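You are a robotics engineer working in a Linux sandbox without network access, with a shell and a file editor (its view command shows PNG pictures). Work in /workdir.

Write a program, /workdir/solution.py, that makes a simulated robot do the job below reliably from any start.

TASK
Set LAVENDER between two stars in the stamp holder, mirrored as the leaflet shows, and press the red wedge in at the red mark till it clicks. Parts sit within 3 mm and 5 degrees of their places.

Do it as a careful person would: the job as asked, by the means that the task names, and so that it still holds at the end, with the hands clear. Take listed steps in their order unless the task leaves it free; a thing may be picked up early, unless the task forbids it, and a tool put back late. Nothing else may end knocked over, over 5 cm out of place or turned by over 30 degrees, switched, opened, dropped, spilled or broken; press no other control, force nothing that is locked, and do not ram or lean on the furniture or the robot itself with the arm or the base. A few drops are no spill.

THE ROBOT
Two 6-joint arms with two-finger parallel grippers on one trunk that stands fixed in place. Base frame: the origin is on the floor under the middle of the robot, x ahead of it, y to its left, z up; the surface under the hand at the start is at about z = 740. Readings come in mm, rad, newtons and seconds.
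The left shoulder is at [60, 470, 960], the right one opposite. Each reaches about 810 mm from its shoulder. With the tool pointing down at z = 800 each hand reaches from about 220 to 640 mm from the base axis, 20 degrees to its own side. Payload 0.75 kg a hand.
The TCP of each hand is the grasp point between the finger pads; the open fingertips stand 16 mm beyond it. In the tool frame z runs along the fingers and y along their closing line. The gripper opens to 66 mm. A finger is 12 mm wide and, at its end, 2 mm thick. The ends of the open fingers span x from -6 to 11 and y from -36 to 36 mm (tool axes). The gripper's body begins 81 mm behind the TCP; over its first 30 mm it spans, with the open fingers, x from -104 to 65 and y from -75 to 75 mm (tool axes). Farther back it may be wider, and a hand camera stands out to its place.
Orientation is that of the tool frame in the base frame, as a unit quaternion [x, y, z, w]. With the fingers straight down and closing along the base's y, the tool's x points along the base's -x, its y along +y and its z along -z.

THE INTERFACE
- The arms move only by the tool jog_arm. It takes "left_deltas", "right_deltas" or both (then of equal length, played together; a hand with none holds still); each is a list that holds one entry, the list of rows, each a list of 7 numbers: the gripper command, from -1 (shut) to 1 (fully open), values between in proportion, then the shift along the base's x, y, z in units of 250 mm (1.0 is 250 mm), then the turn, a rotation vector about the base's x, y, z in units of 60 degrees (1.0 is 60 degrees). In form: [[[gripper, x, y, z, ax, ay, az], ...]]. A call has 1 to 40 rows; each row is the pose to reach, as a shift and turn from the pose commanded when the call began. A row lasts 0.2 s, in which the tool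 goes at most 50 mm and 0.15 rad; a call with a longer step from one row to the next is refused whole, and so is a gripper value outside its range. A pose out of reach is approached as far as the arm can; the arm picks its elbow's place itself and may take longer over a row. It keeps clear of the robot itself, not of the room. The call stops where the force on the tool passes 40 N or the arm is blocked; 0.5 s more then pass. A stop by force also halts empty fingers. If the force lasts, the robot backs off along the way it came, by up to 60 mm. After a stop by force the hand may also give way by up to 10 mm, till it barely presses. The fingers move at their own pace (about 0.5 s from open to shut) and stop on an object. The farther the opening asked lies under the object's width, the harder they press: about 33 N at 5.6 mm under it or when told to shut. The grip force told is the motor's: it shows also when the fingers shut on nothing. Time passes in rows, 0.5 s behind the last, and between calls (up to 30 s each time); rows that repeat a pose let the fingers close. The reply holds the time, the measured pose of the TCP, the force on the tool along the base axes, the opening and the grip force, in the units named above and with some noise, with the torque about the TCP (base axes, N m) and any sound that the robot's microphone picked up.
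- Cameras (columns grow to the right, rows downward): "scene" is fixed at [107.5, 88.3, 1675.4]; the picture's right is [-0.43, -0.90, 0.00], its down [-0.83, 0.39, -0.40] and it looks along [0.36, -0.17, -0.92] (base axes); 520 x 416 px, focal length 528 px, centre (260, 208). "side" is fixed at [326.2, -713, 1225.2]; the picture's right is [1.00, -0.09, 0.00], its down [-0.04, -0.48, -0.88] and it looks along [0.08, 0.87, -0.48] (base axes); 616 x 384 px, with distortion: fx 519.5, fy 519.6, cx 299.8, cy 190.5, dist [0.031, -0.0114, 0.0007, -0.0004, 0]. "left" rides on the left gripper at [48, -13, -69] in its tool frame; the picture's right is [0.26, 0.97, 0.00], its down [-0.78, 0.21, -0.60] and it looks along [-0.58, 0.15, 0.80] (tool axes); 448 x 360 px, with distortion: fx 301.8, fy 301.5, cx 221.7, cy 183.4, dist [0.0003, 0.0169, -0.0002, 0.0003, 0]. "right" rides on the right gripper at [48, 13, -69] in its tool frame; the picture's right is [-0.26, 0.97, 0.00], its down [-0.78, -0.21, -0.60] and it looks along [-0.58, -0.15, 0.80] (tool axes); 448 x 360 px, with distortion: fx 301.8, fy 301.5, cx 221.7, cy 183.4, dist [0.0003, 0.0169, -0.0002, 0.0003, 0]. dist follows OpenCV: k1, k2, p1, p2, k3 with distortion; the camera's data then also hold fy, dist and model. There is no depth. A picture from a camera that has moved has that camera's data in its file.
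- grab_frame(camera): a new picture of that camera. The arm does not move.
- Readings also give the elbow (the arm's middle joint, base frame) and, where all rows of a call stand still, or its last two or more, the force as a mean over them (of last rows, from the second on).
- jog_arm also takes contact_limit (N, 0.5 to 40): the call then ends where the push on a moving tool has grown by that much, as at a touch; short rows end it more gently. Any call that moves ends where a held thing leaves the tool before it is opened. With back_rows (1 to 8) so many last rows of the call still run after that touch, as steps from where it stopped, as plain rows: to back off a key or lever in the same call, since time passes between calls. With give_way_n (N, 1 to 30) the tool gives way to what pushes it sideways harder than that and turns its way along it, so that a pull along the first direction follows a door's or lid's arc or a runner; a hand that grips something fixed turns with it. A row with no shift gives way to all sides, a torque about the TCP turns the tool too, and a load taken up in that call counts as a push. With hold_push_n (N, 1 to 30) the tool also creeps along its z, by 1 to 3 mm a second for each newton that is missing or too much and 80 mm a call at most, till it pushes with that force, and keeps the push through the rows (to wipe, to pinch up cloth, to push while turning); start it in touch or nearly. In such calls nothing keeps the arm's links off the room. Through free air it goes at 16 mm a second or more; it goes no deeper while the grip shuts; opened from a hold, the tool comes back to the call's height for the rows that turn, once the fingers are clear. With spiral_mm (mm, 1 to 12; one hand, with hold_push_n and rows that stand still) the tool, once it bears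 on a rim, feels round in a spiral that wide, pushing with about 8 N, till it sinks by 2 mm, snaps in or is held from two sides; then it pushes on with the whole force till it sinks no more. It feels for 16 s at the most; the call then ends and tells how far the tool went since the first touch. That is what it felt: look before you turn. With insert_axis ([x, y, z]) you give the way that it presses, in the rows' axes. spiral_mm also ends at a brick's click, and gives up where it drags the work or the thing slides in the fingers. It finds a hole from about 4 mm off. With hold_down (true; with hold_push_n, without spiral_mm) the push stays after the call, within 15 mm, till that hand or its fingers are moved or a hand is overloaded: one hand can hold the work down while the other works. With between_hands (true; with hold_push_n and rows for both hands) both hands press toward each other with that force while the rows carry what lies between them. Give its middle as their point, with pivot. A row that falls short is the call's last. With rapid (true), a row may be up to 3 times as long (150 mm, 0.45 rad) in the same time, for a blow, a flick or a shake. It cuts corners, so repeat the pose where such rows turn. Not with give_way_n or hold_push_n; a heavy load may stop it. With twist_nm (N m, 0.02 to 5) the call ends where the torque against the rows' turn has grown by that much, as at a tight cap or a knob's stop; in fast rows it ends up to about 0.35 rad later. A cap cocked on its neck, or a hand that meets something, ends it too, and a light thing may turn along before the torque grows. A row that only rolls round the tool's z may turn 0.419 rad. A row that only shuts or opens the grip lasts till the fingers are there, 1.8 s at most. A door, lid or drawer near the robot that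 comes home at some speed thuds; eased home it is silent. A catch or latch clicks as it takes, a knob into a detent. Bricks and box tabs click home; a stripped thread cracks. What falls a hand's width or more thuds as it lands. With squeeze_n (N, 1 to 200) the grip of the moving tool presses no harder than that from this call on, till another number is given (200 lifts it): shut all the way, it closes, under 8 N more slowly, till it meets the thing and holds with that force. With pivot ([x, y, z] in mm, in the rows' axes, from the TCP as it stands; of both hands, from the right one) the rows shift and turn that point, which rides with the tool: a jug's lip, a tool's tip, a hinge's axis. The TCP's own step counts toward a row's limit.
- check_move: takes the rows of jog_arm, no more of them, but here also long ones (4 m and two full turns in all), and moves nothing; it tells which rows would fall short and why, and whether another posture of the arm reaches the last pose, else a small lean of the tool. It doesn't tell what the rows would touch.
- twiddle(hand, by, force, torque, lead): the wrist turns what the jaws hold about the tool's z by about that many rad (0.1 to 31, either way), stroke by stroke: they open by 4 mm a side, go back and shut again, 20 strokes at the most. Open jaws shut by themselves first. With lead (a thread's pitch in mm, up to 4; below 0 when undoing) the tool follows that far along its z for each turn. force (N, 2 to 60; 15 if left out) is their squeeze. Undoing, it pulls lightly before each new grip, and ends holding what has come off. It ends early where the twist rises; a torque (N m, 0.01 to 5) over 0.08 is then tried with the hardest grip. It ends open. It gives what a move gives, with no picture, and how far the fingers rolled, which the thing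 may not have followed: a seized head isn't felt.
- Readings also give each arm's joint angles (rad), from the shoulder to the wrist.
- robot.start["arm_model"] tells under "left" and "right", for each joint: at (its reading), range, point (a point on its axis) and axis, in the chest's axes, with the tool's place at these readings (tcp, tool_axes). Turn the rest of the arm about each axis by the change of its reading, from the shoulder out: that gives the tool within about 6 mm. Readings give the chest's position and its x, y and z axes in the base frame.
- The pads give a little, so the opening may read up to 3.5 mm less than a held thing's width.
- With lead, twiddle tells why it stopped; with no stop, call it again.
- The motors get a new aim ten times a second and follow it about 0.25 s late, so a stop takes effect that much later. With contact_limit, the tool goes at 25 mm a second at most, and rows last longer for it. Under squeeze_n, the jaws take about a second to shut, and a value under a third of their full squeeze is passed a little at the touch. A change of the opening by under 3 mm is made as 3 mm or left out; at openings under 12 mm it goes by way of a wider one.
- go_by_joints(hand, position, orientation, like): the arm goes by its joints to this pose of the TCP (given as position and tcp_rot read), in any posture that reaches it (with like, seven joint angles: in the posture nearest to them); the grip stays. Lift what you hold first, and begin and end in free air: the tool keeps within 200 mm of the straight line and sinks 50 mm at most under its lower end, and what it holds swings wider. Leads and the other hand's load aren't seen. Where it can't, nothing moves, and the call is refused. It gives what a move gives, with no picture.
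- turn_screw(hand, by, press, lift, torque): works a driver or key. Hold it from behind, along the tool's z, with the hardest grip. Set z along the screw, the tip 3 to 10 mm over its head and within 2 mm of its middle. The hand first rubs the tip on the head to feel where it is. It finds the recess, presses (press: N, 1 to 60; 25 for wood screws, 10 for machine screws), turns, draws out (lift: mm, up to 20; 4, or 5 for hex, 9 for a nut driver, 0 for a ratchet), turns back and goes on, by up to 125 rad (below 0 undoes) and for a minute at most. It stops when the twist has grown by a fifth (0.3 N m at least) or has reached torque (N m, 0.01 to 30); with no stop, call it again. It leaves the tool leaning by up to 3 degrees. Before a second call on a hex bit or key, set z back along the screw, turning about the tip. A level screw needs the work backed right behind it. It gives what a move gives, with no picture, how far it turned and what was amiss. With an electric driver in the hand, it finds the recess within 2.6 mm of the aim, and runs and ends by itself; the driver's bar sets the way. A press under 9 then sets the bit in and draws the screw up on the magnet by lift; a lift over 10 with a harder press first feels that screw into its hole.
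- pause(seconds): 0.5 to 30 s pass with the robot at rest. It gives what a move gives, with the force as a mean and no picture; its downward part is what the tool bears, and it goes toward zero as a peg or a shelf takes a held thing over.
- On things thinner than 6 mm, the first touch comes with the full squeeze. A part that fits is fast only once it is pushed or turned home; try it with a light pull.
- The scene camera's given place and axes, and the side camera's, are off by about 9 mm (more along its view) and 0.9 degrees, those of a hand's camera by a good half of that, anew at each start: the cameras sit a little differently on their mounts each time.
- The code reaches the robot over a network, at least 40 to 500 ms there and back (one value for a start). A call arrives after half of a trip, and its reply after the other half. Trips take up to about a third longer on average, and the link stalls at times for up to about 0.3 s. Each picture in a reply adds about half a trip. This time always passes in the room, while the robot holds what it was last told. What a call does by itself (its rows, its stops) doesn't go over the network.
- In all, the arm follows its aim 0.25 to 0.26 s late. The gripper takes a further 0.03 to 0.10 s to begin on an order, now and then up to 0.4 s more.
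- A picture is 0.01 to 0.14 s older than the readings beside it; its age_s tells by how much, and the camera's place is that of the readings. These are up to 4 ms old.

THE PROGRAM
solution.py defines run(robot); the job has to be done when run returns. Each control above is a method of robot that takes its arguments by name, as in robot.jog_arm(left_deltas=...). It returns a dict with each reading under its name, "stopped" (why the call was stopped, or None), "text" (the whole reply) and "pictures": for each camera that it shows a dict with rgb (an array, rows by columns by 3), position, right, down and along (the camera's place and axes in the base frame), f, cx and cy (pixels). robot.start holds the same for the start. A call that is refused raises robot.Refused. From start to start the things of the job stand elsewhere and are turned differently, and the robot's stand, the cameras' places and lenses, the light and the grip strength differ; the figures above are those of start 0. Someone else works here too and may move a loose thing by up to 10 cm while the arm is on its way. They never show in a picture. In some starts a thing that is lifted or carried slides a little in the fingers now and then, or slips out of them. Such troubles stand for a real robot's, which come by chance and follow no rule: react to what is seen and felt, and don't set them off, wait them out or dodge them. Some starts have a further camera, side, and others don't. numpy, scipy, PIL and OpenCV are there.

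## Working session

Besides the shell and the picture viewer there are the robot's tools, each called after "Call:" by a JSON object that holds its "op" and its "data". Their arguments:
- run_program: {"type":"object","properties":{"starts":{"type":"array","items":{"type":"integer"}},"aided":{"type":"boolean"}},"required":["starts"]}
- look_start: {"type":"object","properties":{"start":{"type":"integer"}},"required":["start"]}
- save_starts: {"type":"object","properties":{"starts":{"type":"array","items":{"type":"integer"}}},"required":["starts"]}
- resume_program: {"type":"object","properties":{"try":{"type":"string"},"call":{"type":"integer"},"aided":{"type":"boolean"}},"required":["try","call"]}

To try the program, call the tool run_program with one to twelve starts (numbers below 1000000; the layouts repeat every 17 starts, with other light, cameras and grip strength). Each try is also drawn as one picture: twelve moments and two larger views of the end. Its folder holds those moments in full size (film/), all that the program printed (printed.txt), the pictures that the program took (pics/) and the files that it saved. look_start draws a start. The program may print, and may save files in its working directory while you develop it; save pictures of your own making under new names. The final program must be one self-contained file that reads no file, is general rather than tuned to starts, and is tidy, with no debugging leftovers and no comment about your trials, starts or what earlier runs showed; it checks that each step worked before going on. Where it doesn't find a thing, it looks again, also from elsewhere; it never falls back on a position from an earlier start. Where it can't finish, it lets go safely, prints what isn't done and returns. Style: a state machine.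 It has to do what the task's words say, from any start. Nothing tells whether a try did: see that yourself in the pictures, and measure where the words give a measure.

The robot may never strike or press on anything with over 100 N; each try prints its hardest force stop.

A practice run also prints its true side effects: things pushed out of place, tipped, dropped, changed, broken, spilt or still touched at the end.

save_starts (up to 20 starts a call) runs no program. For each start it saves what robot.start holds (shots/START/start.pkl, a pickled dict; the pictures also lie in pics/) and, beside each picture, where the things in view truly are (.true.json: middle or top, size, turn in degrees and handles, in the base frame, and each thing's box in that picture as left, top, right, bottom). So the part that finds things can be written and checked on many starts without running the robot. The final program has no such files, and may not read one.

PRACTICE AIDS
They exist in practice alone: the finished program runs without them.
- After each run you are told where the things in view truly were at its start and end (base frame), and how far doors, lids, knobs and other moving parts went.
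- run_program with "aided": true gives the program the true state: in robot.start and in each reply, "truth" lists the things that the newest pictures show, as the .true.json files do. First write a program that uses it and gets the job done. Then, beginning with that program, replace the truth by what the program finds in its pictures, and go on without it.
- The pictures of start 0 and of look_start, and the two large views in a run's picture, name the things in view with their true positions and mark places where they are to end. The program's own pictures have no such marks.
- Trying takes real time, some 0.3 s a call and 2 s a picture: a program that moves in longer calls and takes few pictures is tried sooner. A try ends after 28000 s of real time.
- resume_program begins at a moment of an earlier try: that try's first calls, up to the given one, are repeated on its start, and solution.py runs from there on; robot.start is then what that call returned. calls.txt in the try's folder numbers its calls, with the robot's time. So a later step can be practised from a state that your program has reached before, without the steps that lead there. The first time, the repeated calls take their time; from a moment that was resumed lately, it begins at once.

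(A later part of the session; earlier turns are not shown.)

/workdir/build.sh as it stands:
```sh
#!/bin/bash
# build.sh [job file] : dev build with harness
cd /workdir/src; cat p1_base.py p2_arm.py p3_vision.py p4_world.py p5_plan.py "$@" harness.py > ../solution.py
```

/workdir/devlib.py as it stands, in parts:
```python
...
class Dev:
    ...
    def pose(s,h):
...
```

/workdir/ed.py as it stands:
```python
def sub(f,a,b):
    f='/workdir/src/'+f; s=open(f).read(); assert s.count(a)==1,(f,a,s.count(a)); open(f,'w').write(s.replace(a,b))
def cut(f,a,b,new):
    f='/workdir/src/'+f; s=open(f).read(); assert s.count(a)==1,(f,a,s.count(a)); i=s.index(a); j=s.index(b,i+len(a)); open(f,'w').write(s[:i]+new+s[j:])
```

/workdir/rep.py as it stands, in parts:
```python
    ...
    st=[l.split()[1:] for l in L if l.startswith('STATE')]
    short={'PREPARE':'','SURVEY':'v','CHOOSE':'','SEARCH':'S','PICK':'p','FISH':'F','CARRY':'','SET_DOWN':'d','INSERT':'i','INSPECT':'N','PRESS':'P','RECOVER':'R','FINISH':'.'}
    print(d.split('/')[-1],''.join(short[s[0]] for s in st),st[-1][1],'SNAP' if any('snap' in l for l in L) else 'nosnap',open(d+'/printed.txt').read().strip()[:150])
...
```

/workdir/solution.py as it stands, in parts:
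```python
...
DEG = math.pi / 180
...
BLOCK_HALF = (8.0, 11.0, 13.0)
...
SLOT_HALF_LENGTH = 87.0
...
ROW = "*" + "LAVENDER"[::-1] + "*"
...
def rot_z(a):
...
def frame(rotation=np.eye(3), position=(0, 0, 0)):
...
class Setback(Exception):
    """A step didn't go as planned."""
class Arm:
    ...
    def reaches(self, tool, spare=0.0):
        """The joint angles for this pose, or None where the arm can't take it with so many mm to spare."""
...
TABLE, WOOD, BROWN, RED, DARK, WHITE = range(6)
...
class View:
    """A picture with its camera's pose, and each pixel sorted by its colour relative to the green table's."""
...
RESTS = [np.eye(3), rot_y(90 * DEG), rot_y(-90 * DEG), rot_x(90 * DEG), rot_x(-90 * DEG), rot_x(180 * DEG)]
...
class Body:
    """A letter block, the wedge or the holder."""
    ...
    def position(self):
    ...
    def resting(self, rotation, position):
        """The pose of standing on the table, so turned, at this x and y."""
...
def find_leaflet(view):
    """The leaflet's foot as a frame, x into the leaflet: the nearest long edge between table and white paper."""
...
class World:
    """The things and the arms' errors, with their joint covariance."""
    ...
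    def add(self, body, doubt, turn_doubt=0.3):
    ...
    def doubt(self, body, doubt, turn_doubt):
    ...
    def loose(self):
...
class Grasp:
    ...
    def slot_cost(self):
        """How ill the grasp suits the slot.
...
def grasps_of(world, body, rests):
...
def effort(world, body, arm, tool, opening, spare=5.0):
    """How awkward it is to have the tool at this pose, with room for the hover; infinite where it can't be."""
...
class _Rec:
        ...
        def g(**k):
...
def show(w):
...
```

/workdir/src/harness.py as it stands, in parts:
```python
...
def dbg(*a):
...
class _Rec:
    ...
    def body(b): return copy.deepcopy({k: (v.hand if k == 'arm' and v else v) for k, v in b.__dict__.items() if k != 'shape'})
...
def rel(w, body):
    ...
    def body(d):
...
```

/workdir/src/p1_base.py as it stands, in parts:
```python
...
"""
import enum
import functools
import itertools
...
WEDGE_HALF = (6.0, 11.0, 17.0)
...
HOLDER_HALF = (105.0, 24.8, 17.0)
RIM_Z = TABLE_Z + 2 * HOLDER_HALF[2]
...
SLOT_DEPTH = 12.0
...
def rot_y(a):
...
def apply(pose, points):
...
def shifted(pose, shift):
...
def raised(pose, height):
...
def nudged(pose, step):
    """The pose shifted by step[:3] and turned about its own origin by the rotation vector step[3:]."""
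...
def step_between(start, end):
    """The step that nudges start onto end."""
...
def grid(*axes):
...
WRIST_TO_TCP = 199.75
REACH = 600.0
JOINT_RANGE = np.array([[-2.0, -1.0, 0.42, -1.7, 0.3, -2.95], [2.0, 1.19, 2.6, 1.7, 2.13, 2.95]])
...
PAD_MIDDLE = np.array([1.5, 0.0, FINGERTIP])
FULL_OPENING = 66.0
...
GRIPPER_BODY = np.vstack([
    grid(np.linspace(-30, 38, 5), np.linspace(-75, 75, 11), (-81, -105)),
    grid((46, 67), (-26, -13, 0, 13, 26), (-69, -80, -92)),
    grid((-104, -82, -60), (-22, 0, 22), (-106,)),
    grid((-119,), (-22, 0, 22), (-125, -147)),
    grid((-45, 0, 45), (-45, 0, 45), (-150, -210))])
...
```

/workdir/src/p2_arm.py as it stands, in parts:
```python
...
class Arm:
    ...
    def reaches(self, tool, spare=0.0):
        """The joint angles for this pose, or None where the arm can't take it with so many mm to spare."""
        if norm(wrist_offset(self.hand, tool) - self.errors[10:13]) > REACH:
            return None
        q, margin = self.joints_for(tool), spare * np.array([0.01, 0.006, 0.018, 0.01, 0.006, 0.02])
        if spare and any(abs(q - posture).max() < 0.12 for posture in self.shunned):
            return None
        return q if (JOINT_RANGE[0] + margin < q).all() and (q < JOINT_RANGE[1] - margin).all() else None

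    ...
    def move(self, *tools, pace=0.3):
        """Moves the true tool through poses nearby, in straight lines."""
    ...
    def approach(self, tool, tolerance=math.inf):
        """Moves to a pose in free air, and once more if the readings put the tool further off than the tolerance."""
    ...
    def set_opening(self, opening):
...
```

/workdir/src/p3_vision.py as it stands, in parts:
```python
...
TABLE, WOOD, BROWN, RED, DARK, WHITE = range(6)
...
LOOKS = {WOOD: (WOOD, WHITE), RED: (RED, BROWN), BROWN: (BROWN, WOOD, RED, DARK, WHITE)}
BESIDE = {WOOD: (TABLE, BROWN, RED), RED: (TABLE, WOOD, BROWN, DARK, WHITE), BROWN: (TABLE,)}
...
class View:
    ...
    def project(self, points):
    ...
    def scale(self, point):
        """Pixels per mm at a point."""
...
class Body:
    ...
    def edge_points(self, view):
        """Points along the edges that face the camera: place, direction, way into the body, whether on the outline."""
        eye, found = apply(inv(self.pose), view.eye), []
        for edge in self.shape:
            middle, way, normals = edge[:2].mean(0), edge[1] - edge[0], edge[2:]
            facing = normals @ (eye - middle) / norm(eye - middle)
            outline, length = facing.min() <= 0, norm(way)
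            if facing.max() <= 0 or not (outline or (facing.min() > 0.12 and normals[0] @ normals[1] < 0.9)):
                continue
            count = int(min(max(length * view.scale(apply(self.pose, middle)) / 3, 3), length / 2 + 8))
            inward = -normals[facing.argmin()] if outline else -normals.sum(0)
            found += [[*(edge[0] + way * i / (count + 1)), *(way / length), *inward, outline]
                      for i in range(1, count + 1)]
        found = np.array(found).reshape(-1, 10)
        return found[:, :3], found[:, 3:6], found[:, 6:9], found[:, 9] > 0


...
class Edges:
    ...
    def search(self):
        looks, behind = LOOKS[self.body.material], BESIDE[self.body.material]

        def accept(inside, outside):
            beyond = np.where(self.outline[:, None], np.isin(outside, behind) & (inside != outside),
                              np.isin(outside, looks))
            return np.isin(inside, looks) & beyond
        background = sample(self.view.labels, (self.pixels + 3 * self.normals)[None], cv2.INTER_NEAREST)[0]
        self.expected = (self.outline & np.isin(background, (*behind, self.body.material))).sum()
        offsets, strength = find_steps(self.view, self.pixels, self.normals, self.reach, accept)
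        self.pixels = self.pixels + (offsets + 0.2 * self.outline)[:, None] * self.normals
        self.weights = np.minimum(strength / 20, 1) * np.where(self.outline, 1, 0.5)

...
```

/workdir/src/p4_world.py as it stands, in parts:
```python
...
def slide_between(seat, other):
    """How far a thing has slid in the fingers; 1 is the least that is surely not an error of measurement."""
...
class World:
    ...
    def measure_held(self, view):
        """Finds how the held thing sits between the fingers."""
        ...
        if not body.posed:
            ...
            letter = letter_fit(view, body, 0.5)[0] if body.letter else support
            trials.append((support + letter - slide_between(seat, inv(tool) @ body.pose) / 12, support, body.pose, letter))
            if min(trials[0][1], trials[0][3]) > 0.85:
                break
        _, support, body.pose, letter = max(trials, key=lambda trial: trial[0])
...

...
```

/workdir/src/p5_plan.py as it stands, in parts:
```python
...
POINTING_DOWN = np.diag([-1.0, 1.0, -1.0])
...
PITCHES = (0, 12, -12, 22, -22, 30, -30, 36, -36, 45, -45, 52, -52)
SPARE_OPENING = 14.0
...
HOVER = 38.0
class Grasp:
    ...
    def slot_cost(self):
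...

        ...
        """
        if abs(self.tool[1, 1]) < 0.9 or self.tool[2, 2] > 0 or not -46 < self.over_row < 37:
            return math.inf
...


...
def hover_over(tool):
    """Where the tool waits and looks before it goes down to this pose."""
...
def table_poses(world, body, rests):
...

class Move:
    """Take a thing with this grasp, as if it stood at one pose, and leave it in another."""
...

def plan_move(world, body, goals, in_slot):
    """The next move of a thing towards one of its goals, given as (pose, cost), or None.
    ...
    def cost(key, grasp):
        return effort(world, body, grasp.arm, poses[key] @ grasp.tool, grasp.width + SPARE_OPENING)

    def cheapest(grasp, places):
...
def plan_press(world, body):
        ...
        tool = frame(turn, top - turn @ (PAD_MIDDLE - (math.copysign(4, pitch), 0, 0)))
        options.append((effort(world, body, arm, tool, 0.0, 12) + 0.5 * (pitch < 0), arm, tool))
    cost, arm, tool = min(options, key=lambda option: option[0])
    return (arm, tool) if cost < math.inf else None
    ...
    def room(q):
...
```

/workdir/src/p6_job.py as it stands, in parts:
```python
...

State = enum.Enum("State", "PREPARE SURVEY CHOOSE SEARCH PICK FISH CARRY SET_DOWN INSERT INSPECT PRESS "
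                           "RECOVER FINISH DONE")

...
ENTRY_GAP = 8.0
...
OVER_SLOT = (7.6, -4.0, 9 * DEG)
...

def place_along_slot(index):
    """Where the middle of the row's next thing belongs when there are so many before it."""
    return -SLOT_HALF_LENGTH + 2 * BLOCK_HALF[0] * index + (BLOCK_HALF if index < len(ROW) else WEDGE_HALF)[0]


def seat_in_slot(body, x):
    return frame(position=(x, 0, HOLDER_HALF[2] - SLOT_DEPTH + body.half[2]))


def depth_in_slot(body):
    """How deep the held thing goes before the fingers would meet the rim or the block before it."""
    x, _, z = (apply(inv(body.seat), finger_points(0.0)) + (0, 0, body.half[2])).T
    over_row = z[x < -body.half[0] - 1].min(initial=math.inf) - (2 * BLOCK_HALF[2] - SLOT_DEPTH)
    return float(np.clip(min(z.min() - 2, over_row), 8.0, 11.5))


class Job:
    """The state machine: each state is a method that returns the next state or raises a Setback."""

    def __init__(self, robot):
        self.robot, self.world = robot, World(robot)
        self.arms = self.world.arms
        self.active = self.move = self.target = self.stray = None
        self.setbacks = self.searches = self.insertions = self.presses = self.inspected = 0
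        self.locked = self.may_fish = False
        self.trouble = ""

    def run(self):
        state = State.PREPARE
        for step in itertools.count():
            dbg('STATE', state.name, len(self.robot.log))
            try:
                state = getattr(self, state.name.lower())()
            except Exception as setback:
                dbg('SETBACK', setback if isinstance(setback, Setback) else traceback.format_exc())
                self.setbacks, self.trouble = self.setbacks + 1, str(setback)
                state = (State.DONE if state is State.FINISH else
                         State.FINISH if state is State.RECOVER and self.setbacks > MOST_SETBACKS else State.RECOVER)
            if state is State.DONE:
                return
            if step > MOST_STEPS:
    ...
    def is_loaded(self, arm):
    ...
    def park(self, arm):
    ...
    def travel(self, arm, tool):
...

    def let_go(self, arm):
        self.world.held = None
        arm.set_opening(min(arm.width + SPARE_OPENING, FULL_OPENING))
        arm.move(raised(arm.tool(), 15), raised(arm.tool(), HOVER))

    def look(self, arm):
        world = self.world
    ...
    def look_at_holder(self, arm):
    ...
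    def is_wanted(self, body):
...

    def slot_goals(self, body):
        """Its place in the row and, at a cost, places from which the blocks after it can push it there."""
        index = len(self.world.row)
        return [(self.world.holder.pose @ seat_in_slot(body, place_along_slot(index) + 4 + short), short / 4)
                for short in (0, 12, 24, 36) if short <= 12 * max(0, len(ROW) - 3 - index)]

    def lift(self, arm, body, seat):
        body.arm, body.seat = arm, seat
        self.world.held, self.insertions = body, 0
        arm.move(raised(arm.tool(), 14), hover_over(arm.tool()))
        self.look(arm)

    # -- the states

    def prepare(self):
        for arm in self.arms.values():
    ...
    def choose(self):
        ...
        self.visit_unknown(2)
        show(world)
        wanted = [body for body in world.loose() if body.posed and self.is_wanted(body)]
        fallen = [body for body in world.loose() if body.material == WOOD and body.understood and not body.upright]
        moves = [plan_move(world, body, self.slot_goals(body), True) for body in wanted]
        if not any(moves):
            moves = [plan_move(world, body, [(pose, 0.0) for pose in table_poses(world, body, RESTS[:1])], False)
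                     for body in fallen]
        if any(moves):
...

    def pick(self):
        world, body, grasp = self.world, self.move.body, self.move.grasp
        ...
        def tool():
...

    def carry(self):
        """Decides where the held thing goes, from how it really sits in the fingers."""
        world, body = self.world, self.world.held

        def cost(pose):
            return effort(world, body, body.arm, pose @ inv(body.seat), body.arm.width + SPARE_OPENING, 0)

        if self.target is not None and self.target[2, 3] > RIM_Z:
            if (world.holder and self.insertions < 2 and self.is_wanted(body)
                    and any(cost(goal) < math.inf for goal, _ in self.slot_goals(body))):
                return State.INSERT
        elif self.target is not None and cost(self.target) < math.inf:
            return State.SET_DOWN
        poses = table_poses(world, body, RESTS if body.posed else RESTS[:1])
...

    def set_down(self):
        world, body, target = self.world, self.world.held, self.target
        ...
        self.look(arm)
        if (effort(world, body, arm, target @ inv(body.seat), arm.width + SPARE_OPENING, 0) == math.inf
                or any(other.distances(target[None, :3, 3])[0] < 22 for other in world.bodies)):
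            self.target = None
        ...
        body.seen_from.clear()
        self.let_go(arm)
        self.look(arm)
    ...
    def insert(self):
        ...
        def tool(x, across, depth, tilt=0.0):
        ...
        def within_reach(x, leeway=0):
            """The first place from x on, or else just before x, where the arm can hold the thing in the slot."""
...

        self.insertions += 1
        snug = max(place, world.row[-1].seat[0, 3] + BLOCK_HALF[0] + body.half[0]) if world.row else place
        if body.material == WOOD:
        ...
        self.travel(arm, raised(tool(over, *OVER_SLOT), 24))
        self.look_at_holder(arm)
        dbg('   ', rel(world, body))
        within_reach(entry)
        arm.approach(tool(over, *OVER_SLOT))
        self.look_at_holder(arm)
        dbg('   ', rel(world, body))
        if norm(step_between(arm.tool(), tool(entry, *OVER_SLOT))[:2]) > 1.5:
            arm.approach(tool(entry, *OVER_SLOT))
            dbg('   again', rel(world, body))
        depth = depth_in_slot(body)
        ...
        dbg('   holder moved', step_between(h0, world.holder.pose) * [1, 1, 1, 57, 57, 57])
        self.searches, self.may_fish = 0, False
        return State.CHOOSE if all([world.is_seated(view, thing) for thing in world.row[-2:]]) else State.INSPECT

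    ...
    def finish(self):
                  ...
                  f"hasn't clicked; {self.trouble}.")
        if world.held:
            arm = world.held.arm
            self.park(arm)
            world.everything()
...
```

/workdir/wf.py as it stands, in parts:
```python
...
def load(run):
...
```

```bash
cd /workdir && python hv.py 018_start0:484 018_start0:501 018_start0:317 016_start0:218 redo
```

```text
018_start0 484 before [-7.26  0.59 15.51] 34.580553401219454
   held 28 first [0.43 0.87] best [0.57 0.86 1.43]
  look 484 left corr [-0.1 -0.8 -0.4] [ 0.3 -0.2 -0.2] sup P1.0 ?0.8 n 11
018_start0 484 redo [-7.07  0.58 18.7 ] 26.834956275829292
018_start0 501 before [-7.79 -0.   14.72] 36.0
   held 28 first [0.37 0.87] best [0.74 0.85 1.63]
  look 501 left corr [-0.1  0.1  0.1] [ 0.   0.  -0.1] sup W0.9 P0.7 ?1.0 n 11
018_start0 501 redo [-6.71  0.   17.64] 26.46343902739617
018_start0 317 before [-5.72  0.36 16.68] 30.099735850030005
   held 28 first [0.8  0.75] best [0.91 0.72 0.99]
  look 317 left corr [0.2 0.1 0.1] [-0. -0.  0.] sup H1.0 n 12
018_start0 317 redo [-7.    0.52 15.92] 36.33366481740888
016_start0 218 before [-2.82  0.35 19.1 ] 29.892543395761383
   held 28 first [0.84 0.72] best [0.96 0.73 0.79]
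  look 218 left corr [ 0.3  0.2 -0.2] [-0.   0.1  0. ] sup E0.8 H0.8 n 12
016_start0 218 redo [-3.32  0.31 17.61] 34.40385318494337
```

View /workdir/v/a.png

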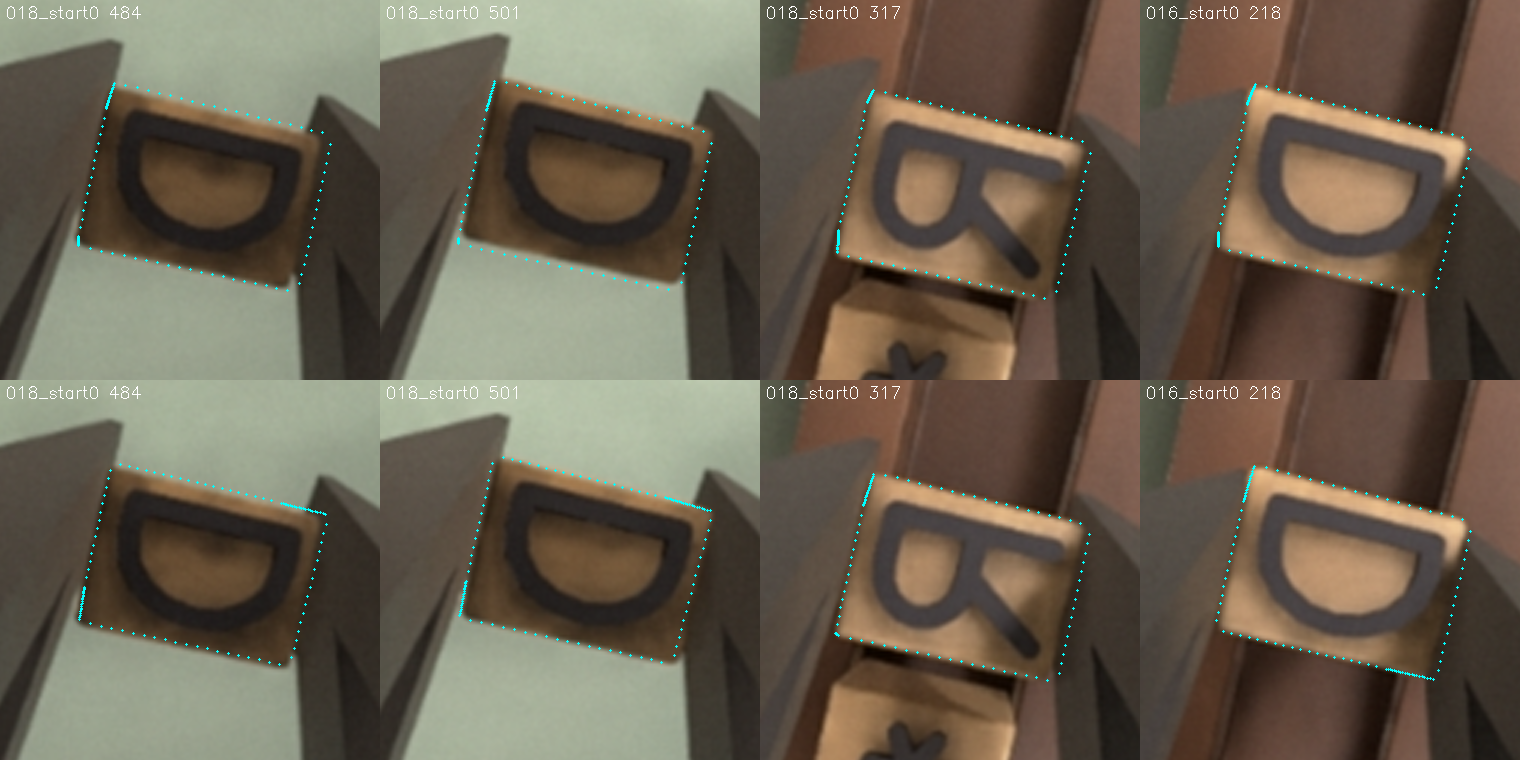

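```bash
cd /workdir && cat > /tmp/e.py <<'E'
import sys; sys.path.insert(0,'/workdir')
from ed import *
sub('p3_vision.py','''            count = int(min(max(length * view.scale(apply(self.pose, middle)) / 3, 3), length / 2 + 8))
''','''            count = int(min(1 + math.dist(*view.project(apply(self.pose, edge[:2]))) / 3, length / 2 + 8))
''')
sub('p3_vision.py','''        looks, behind = LOOKS[self.body.material], BESIDE[self.body.material]
''','''        looks, behind = LOOKS[self.body.material], BESIDE[self.body.material]
        if self.body.arm:
            looks += (BROWN,)  # in the gripper's shade
''')
sub('p4_world.py','''            trials.append((support + letter - slide_between(seat, inv(tool) @ body.pose) / 12, support, body.pose, letter))
            if min(trials[0][1], trials[0][3]) > 0.85:
''','''            doubt = 0.15 + slide_between(seat, inv(tool) @ body.pose) / 20 if trials else 0.0
            trials.append((support + letter - doubt, support, body.pose, letter))
            if trials[0][0] > 1.6:
''')
sub('p6_job.py','''        self.world.held = None
        arm.set_opening(min(arm.width + SPARE_OPENING, FULL_OPENING))
        arm.move(raised(arm.tool(), 15)''','''        self.world.held.arm = self.world.held = None
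        arm.set_opening(min(arm.width + SPARE_OPENING, FULL_OPENING))
        arm.move(raised(arm.tool(), 15)''')
E
python /tmp/e.py && ./build.sh p6_job.py; (python hm.py 016 018 > /tmp/h1.txt & python hm.py 017 > /tmp/h2.txt; wait); cat /tmp/h1.txt /tmp/h2.txt
```

```text
016_start13:252 E 28 first [0.57 0.88] best [0.57 0.88 0.14] [ 0.4 -0.1 -0.1] [ 0.1  0.4 -0.1]
016_start5:239 N 1 first [0.95 0.93] best [0.95 0.93 0.77] [0.2 0.  2.7] [ 0.4  0.2 -0.5]
016_start5:534 None 28 first [0.59 0.59] best [0.59 0.59 0.19] [-0.7 -0.   0.2] [-0.1 -0.   0.1]
018_start0:93 * 28 first [0.24 0.81] best [0.24 0.81 0.06] [0. 0. 0.] [0. 0. 0.]
018_start0:96 * 28 first [0.3  0.83] best [0.3  0.83 0.12] [0. 0. 0.] [0. 0. 0.]
018_start0:337 E 28 first [0.5  0.74] best [0.98 0.72 1.83] [-1.4 -0.2 -0.3] [  0.7 -12.3  -1.6]
173 0.13872832369942195 [[ 1.    0.69  0.69  0.72  0.69  0.04  0.01]
 [ 1.    0.9   0.83  0.91  0.84  0.12  0.01]
 [ 1.    0.98  0.87  0.98  0.87  0.19  0.01]
 [28.    1.    0.98  1.    0.98  0.58  0.39]]
017_start0:103 R 28 first [0.16 0.09] best [1.   0.82 2.65] [8.4 0.5 3.2] [-2.5  0.6  3.5]
017_start1:181 N 28 first [ 0.29 -0.06] best [1.   0.88 1.56] [ 4.8 -0.   1.5] [-0.4  3.9  1.6]
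017_start11:408 L 1 first [0.94 0.7 ] best [0.94 0.7  1.19] [ 1.6 -0.1  2.9] [-0.1  5.   0.6]
017_start15:75 * 1 first [1.02 0.93] best [1.02 0.93 0.8 ] [-2.2  0.1  1.6] [-0.2 -1.5  0.3]
219 0.0547945205479452 [[ 1.    0.74  0.78  0.75  0.79  0.05  0.01]
 [ 1.    0.96  0.85  0.97  0.85  0.11  0.01]
 [ 1.    1.    0.88  1.    0.88  0.17  0.01]
 [28.    1.    0.96  1.    0.96  0.49  0.35]]
```

```bash
cd /workdir && cat > /tmp/e.py <<'E'
import sys; sys.path.insert(0,'/workdir')
from ed import *
sub('p6_job.py','''        self.world.held.arm = self.world.held = None
''','''        self.world.held.arm = None
        self.world.held = None
''')
sub('p6_job.py','''        self.active = self.move = self.target = self.stray = None
        self.setbacks = self.searches = self.insertions = self.presses = self.inspected = 0
''','''        self.active = self.move = self.target = self.stray = self.first_seat = None
        self.setbacks = self.searches = self.insertions = self.regrasps = self.presses = self.inspected = 0
''')
sub('p6_job.py','''        body.arm, body.seat = arm, seat
        self.world.held, self.insertions = body, 0
        arm.move(raised(arm.tool(), 14), hover_over(arm.tool()))
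        self.look(arm)
''','''        body.arm, body.seat = arm, seat
        self.world.held, self.first_seat, self.insertions = body, seat, 0
        arm.move(raised(arm.tool(), 14), hover_over(arm.tool()))
        self.look(arm)

    def needs_regrasp(self):
        return self.regrasps < 3 and slide_between(self.first_seat, self.world.held.seat) > 1.15
''')
sub('p6_job.py','''            if (world.holder and self.insertions < 2 and self.is_wanted(body)
                    and any(cost(goal) < math.inf for goal, _ in self.slot_goals(body))):
                return State.INSERT
''','''            if (world.holder and self.insertions < 2 and self.is_wanted(body) and not self.needs_regrasp()
                    and any(cost(goal) < math.inf for goal, _ in self.slot_goals(body))):
                return State.INSERT
            self.regrasps += 1
''')
sub('p6_job.py','''        self.look_at_holder(arm)
        dbg('   ', rel(world, body))
        within_reach(entry)
        arm.approach(tool(over, *OVER_SLOT))
        self.look_at_holder(arm)
        dbg('   ', rel(world, body))
''','''        self.look_at_holder(arm)
        dbg('   ', rel(world, body))
        if not self.needs_regrasp():
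            arm.approach(tool(over, *OVER_SLOT))
            self.look_at_holder(arm)
            dbg('   ', rel(world, body))
        if self.needs_regrasp():
            return State.CARRY
''')
sub('p6_job.py','''        self.searches, self.may_fish = 0, False
        return State.CHOOSE if all(''','''        self.searches, self.regrasps, self.may_fish = 0, 0, False
        return State.CHOOSE if all(''')
sub('p2_arm.py','''> REACH:
''','''> REACH - spare:
''')
sub('p1_base.py','REACH = 600.0','REACH = 601.0')
E
python /tmp/e.py && ./build.sh p6_job.py; cat dry.py
```

```text
import sys,pickle,runpy,copy,numpy as np,math,json,glob,os
from scipy.spatial.transform import Rotation as Rot
import devlib
class Mock:
    def __init__(s,n):
        s.start=pickle.load(open(f'/workdir/shots/{n}/start.pkl','rb')); s.o=copy.deepcopy(s.start)
        T={}
        for f in glob.glob(f'/workdir/shots/{n}/pics/*.true.json'):
            for t in json.load(open(f))['things']: T[tuple(t['centre'])]=t
        s.start['truth']=s.o['truth']=list(T.values())
    def jog_arm(s,**k):
        for h in('left','right'):
            if h+'_deltas' in k:
                r=np.array(k[h+'_deltas'][0][-1]);p=s.o[h+'_position']+r[1:4]*250;R=Rot.from_rotvec(r[4:]*math.pi/3)*Rot.from_quat(s.o[h+'_tcp_rot'])
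                q,D=devlib.ik(h,p,R.as_matrix()); assert q is not None,(D,p)
                q=q*([-1,1,1,-1,1,-1] if h=='left' else 1)
                s.o=dict(s.o);s.o[h+'_position']=p;s.o[h+'_tcp_rot']=R.as_quat();s.o[h+'_joint angles']=np.insert(q,2,0)
        return s.o
    def grab_frame(s,camera): return s.o
    def pause(s,**k): return s.o
g=runpy.run_path('solution.py'); os.chdir('/tmp'); g['run'](Mock(int(sys.argv[1]))); print('dry ok')
```

```bash
cd /workdir && cat > /tmp/e.py <<'E'
import sys; sys.path.insert(0,'/workdir')
from ed import *
cut('p6_job.py','''        self.insertions += 1
        snug = max(''','''        if self.needs_regrasp():
            return State.CARRY
''','''        def entrance():
            """Where along the slot the thing waits above it and where it goes in."""
            snug = max(place, world.row[-1].seat[0, 3] + BLOCK_HALF[0] + body.half[0]) if world.row else place
            gap = min(ENTRY_GAP, (SLOT_HALF_LENGTH - body.half[0] - snug) / 2)
            x = within_reach(snug + gap, gap - 4) if body.material == WOOD else within_reach(min(snug, place + 2))
            return max(x, snug + ENTRY_GAP - 1), x

        self.insertions += 1
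        self.travel(arm, raised(tool(entrance()[0], *OVER_SLOT), 24))
        self.look_at_holder(arm)
        dbg('   ', rel(world, body))
        if self.needs_regrasp():
            return State.CARRY
        over, entry = entrance()
        arm.approach(tool(over, *OVER_SLOT))
        self.look_at_holder(arm)
        dbg('   ', rel(world, body))
''')
E
python /tmp/e.py && ./build.sh p6_job.py; cat > rm.py <<'E'
import os,json,glob,pickle,sys
os.makedirs('/tmp/rp',exist_ok=True); os.chdir('/tmp/rp')
exec(open('/workdir/solution.py').read())
class M:
    start=pickle.load(open('/workdir/shots/0/start.pkl','rb'))
w=World(M)
def feasible(x,y,yaw):
    w.bodies=[]; h=Body(BROWN,(x,y)); h.pose=frame(rot_z(yaw*DEG),(x,y,757)); h.posed=True; w.holder=h; w.bodies=[h]
    out=''
    for i in range(11):
        b=Body(WOOD if i<10 else RED,(0,0)); b.posed=True
        gs=[g for g in grasps_of(w,b,RESTS[:1] if i<10 else RESTS) if g.slot_cost()<math.inf]
        ok='-'
        for short in (0,12,24,36):
            if short>12*max(0,len(ROW)-3-i): break
            goal=h.pose@seat_in_slot(b,place_along_slot(i)+4+short)
            if any(effort(w,b,g.arm,goal@g.tool,36)<math.inf for g in gs): ok=str(short//12); break
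        out+=ok
    return out
rng=np.random.default_rng(0)
for n in range(17):
    t=[t for f in glob.glob(f'/workdir/shots/{n}/pics/*scene*.true.json') for t in json.load(open(f))['things'] if 'holder' in t['name']][0]
    x,y,_=t['centre']; yaw=[v for k,v in t.items() if 'turn' in k or 'yaw' in k][0]
    res=[]
    for k in range(12):
        r=rng.uniform(30,100); a=rng.uniform(0,6.28); res.append('-' in feasible(x+r*np.cos(a),y+r*np.sin(a),yaw+rng.uniform(-10,10)))
    print(n,x,y,yaw,feasible(x,y,yaw),round(np.mean(res),2),flush=True)
E
python rm.py; grep -h "scan\|^MAP" runs/01[3-7]_start0/dev.txt | grep -o "H([0-9,-]*)" | uniq | head -20
```

```text
0 530.0 2.0 -80.0 00000000000 0.25
1 612.0 276.0 91.0 00000000000 0.25
2 509.0 70.0 -93.0 00000000000 0.5
3 533.0 24.0 -85.0 00000000000 0.17
4 524.0 100.0 -89.0 00000000000 0.33
5 530.0 130.0 -90.0 00000000000 0.25
6 521.0 127.0 -87.0 00000000000 0.25
7 518.0 110.0 -90.0 00000000000 0.25
8 514.0 112.0 -88.0 00000000000 0.17
9 541.0 51.0 -86.0 00000000-00 0.25
10 530.0 180.0 -90.0 00000000000 0.17
11 475.0 94.0 1.0 00000000000 0.17
12 554.0 61.0 89.0 21000000000 0.33
13 517.0 173.0 -92.0 00000000000 0.08
14 530.0 130.0 -90.0 00000000000 0.17
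15 589.0 -107.0 -101.0 10000000000 0.33
16 536.0 136.0 -84.0 00000000000 0.17
H(531,-7)
H(529,-7)
H(531,-7)
H(528,-7)
H(560,-54)
H(557,-53)
H(558,-53)
```

```bash
cd /workdir && cat > /tmp/e.py <<'E'
import sys; sys.path.insert(0,'/workdir')
from ed import *
# planning
cut('p6_job.py','''def place_along_slot(index):''','''def depth_in_slot''','')
cut('p6_job.py','''    def slot_goals(self, body):''','''    def lift(''','''    def slot_goals(self, body):
        return slot_goals(self.world.holder.pose, body, len(self.world.row))

''')
sub('p5_plan.py','''class Move:''','''def place_along_slot(index):
    """Where the middle of the row's next thing belongs when there are so many before it."""
    return -SLOT_HALF_LENGTH + 2 * BLOCK_HALF[0] * index + (BLOCK_HALF if index < len(ROW) else WEDGE_HALF)[0]


def seat_in_slot(body, x):
    return frame(position=(x, 0, HOLDER_HALF[2] - SLOT_DEPTH + body.half[2]))


def slot_goals(holder_pose, body, index):
    """A thing's place in the row and, at a cost, places from which the blocks after it can push it there."""
    return [(holder_pose @ seat_in_slot(body, place_along_slot(index) + 4 + short), short / 4)
            for short in (0, 12, 24, 36) if short <= 12 * max(0, len(ROW) - 3 - index)]


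def slot_in_reach(world, holder_pose, spare):
    """Whether the arms could set the rest of the row with the holder in this pose."""
    block = Body(WOOD, (0, 0))
    grasps = [grasp for grasp in grasps_of(world, block, RESTS[:1]) if grasp.slot_cost() < math.inf]
    return all(any(grasp.arm.reaches(goal @ grasp.tool, spare) is not None
                   and world.room(apply(goal @ grasp.tool, GRIPPER_BODY), []) > 10
                   for goal, _ in slot_goals(holder_pose, block, index) for grasp in grasps)
               for index in range(len(world.row), len(ROW) + 1))


def plan_pull(world):
    """The hand, its tool's pose in the holder's frame and the least shift that brings the slot in reach; or None."""
    holder = world.holder
    outline = apply(holder.pose, grid(np.linspace(-1, 1, 22), (-1, 1), (0,)) * holder.half)
    grips = [(arm, frame(turn, (x, 0, HOLDER_HALF[2] - 15) - turn @ PAD_MIDDLE), abs(x) / 40 + (pitch < 0))
             for arm in world.arms.values() for x in range(-90, 91, 30) for pitch in PITCHES for yaw in (0, math.pi)
             for turn in [rot_z(yaw) @ POINTING_DOWN @ rot_y(pitch * DEG)]]
    for shift in sorted(grid(range(-100, 1, 10), range(-100, 101, 20), (0,)), key=norm)[1:]:
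        way = np.linspace(0 * shift, shift, 12)
        if (world.room(np.vstack([outline + step for step in way[2:]]), world.loose()) < 4
                or not slot_in_reach(world, shifted(holder.pose, shift), 14)):
            continue
        options = [(toll + max(effort(world, holder, arm, shifted(holder.pose @ grip, step), FULL_OPENING)
                               for step in way[::-4].tolist() + [0]), arm, grip) for arm, grip, toll in grips]
        cost, arm, grip = min(options, key=lambda option: option[0])
        if cost < math.inf:
            return arm, grip, shift
    return None


class Move:''')
sub('p5_plan.py','not -46 < self.over_row','not -53 < self.over_row')
sub('p5_plan.py','def plan_move(world, body, goals, in_slot):','def plan_move(world, body, goals, in_slot, spare):')
sub('p5_plan.py','grasp.width + SPARE_OPENING)\n','grasp.width + SPARE_OPENING, spare)\n')
sub('p5_plan.py','''        options.append((effort(world, body, arm, tool, 0.0, 12) + 0.5 * (pitch < 0), arm, tool))
''','''        cost = min(effort(world, body, arm, tool, 0.0, 12), effort(world, body, arm, tool, 0.0, 3) + 10)
        options.append((cost + 0.5 * (pitch < 0), arm, tool))
''')
# states
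sub('p6_job.py','''"PREPARE SURVEY CHOOSE SEARCH PICK FISH CARRY SET_DOWN INSERT INSPECT PRESS "
                           "RECOVER FINISH DONE")''','''"PREPARE SURVEY CHOOSE SEARCH PULL PICK FISH CARRY SET_DOWN INSERT INSPECT PRESS "
                           "RECOVER FINISH DONE")''')
sub('p6_job.py','''self.setbacks = self.searches = self.insertions = self.regrasps = self.presses = self.inspected = 0''',
 '''self.setbacks = self.searches = self.pulls = self.regrasps = self.insertions = self.presses = 0
        self.inspected = 0''')
sub('p6_job.py','''        show(world)
''','''        show(world)
        if self.pulls < 3 and not slot_in_reach(world, world.holder.pose, 5):
            return State.PULL
        spare = 5 if self.searches < 2 else 1.5
''')
sub('p6_job.py','self.slot_goals(body), True) for','self.slot_goals(body), True, spare) for')
sub('p6_job.py','''            moves = [plan_move(world, body, [(pose, 0.0) for pose in table_poses(world, body, RESTS[:1])], False)
                     for body in fallen]''','''            moves = [plan_move(world, body, [(pose, 0) for pose in table_poses(world, body, RESTS[:1])], False, spare)
                     for body in fallen]''')
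sub('p6_job.py','''    def pick(self):''','''    def pull(self):
        """Slides the holder over the table to where the arms reach all of its slot."""
        world, holder = self.world, self.world.holder
        self.pulls += 1
        plan = plan_pull(world)
        if plan is None:
            return State.CHOOSE
        arm, grip, shift = plan
        dbg('   pull', arm.hand, grip[:3, 3].round(), grip[:3, 2].round(2), shift)
        arm.opening = FULL_OPENING
        self.travel(arm, hover_over(holder.pose @ grip))
        self.look_at_holder(arm)
        arm.approach(raised(holder.pose @ grip, 24), 3)
        arm.approach(holder.pose @ grip)
        arm.set_opening(0.0)
        if abs(arm.width - 2 * HOLDER_HALF[1]) > 4:
            raise Setback("the fingers didn't get hold of the holder")
        start = arm.tool()
        arm.move(shifted(start, shift), pace=0.1)
        holder.pose = shifted(holder.pose, step_between(start, arm.tool())[:3] * (1, 1, 0))
        world.doubt(holder, 3.0, 2 * DEG)
        self.release(arm)
        return State.INSPECT

    def pick(self):''')
cut('p6_job.py','''    def let_go(self, arm):''','''    def look(self, arm):''','''    def release(self, arm):
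        if self.is_loaded(arm):
            self.world.held.arm = None
            self.world.held = None
        arm.set_opening(min(arm.width + SPARE_OPENING + 2, FULL_OPENING))
        arm.move(raised(arm.tool(), 15), raised(arm.tool(), HOVER))

''')
s=open('/workdir/src/p6_job.py').read().replace('self.let_go(','self.release(').replace('SPARE_OPENING + 2,','SPARE_OPENING,'); open('/workdir/src/p6_job.py','w').write(s)
cut('p6_job.py','''    def carry(self):''','''    def set_down(self):''','''    def carry(self):
        """Decides where the held thing goes, from how it really sits in the fingers."""
        world, body = self.world, self.world.held
        if self.target is not None and self.target[2, 3] > RIM_Z:
            if (world.holder and self.insertions < 2 and self.is_wanted(body) and not self.needs_regrasp()
                    and any(self.cost_of_placing(goal) < math.inf for goal, _ in self.slot_goals(body))):
                return State.INSERT
            self.regrasps, self.target = self.regrasps + 1, None
        if self.target is None or self.cost_of_placing(self.target) == math.inf:
            self.target = self.place_on_table()
        return State.SET_DOWN

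''')
sub('p6_job.py','''    # -- the states
''','''    def cost_of_placing(self, pose):
        body = self.world.held
        return effort(self.world, body, body.arm, pose @ inv(body.seat), body.arm.width + SPARE_OPENING, 0)

    def place_on_table(self):
        """The best pose on the table for the held thing, upright if that can be."""
        poses = table_poses(self.world, self.world.held, RESTS if self.world.held.posed else RESTS[:1])
        costs = [self.cost_of_placing(pose) + 5 * (1 - pose[2, 2]) for pose in poses]
        if min(costs) == math.inf:
            raise Setback("there is no place for the thing in the hand")
        return poses[np.argmin(costs)]

    # -- the states
''')
sub('p6_job.py','''        if (effort(world, body, arm, target @ inv(body.seat), arm.width + SPARE_OPENING, 0) == math.inf
''','''        if (self.cost_of_placing(target) == math.inf
''')
sub('p6_job.py','''        if world.held:
            arm = world.held.arm
            self.park(arm)''','''        with contextlib.suppress(Setback):
            if world.held:
                self.target = self.place_on_table()
                self.set_down()
        if world.held:
            arm = world.held.arm
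            self.park(arm)''')
sub('p1_base.py','import enum\n','import contextlib\nimport enum\n')
E
python /tmp/e.py && ./build.sh p6_job.py && sed -i "s/'SEARCH':'S',/'SEARCH':'S','PULL':'U',/" rep.py && cat > rm2.py <<'E'
import os,json,glob,pickle,sys,time
os.makedirs('/tmp/rp',exist_ok=True); os.chdir('/tmp/rp')
exec(open('/workdir/solution.py').read())
rng=np.random.default_rng(0)
for n in range(17):
    class M:
        start=pickle.load(open(f'/workdir/shots/{n}/start.pkl','rb'))
    w=World(M); w.leaflet=find_leaflet(View(M.start['pictures']['scene']))
    for t in [t for f in glob.glob(f'/workdir/shots/{n}/pics/*scene*.true.json') for t in json.load(open(f))['things']]:
        m=BROWN if 'holder' in t['name'] else WOOD if 'block' in t['name'] else RED if 'wedge' in t['name'] else None
        if m is None: continue
        yaw=[v for k,v in t.items() if 'turn' in k or 'yaw' in k][0]
        b=Body(m,t['centre']); b.posed=m!=RED; b.pose=b.resting(rot_z(yaw*DEG),t['centre']); w.add(b,1)
        if m==BROWN: w.holder=b
    h=w.holder; p0=h.pose; res=[]
    for k in range(13):
        while True:
            r=rng.uniform(30,100)*(k>0); a=rng.uniform(0,6.28); h.pose=nudged(p0,(r*np.cos(a),r*np.sin(a),0,0,0,rng.uniform(-10,10)*DEG*(k>0)))
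            if k==0 or w.room(apply(h.pose,grid(np.linspace(-1,1,22),(-1,0,1),(0,))*h.half),w.loose())>8: break
        if slot_in_reach(w,h.pose,5): res.append('.'); continue
        t=time.time(); p=plan_pull(w)
        res.append(f'X{h.position[:2].round()}' if p is None else f'{p[2][0]:.0f},{p[2][1]:.0f}({time.time()-t:.0f}s)')
    print(n,p0[:2,3],*res,flush=True)
E
time python rm2.py
```

```text
0 [530.   2.] . -20,-20(0s) . . -20,-20(0s) . . -20,-20(0s) -20,0(0s) -40,-20(0s) . -20,0(0s) .
1 [612. 276.] . . X[670. 259.] . . . X[683. 339.] . X[688. 236.] . . X[631. 247.] .
2 [509.  70.] . . . -40,0(0s) . . -10,20(0s) -20,0(0s) -20,0(0s) . . . -20,20(0s)
3 [533.  24.] . . . . . . . 0,60(0s) . -20,0(0s) . . .
4 [524. 100.] . -20,20(0s) X[565.  26.] -40,40(0s) -20,20(0s) -40,20(0s) -30,0(0s) -20,0(0s) -30,40(0s) -20,80(0s) -10,60(0s) . X[564.  47.]
5 [530. 130.] . -20,20(0s) . . . . -20,0(0s) -20,0(0s) . -30,0(0s) . -70,-20(1s) .
6 [521. 127.] . . . . . . . . . -20,0(0s) . . .
7 [518. 110.] . . . X[591.  52.] . . . . . . . . .
8 [514. 112.] . . -20,0(0s) . . . . . . . . . .
9 [541.  51.] -20,0(0s) . . . -30,20(0s) -20,20(0s) -20,0(0s) -30,-20(0s) -70,0(0s) -40,-20(0s) -20,0(0s) -50,-20(0s) .
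10 [530. 180.] . . . . . . . . . . . . .
11 [475.  94.] . -30,0(0s) . . . . -20,20(0s) . . . . . .
12 [554.  61.] . . X[616.  59.] . . -40,0(0s) . -20,0(0s) . -30,0(0s) . -40,20(0s) X[601.  -3.]
13 [517. 173.] . . . . . . . . . . . . .
14 [530. 130.] . . . . . . . -20,20(0s) . -20,0(0s) . -20,20(0s) -50,0(0s)
15 [ 589. -107.] . . -20,0(0s) -60,-20(0s) -10,-20(0s) X[640. -51.] X[645. -40.] -40,-20(0s) . -20,-60(0s) -40,-20(0s) . .
16 [536. 136.] . -40,20(0s) . . -20,0(0s) . . . . -20,0(0s) . . -30,0(0s)
real	0m57.522s
user	0m57.583s
sys	0m0.112s
```

```bash
cd /workdir && cat > /tmp/e.py <<'E'
import sys; sys.path.insert(0,'/workdir')
from ed import *
sub('p6_job.py','''        if self.pulls < 3 and not slot_in_reach(world, world.holder.pose, 5):
            return State.PULL
''','''        if self.pulls < 3 and not slot_in_reach(world, world.holder.pose, 5):
            self.move = plan_pull(world)
            if self.move:
                return State.PULL
''')
sub('p6_job.py','''        self.pulls += 1
        plan = plan_pull(world)
        if plan is None:
            return State.CHOOSE
        arm, grip, shift = plan
''','''        arm, grip, shift = self.move
        self.pulls += 1
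''')
sub('p5_plan.py','''                               for step in way[::-4].tolist() + [0]), arm, grip)''','''                               for step in way[::3]), arm, grip)''')
sub('p5_plan.py','np.linspace(0 * shift, shift, 12)','np.linspace(0 * shift, shift, 13)')
E
python /tmp/e.py && ./build.sh p6_job.py && python -m pyflakes solution.py 2>/dev/null | head
```

```text
(no output)
```

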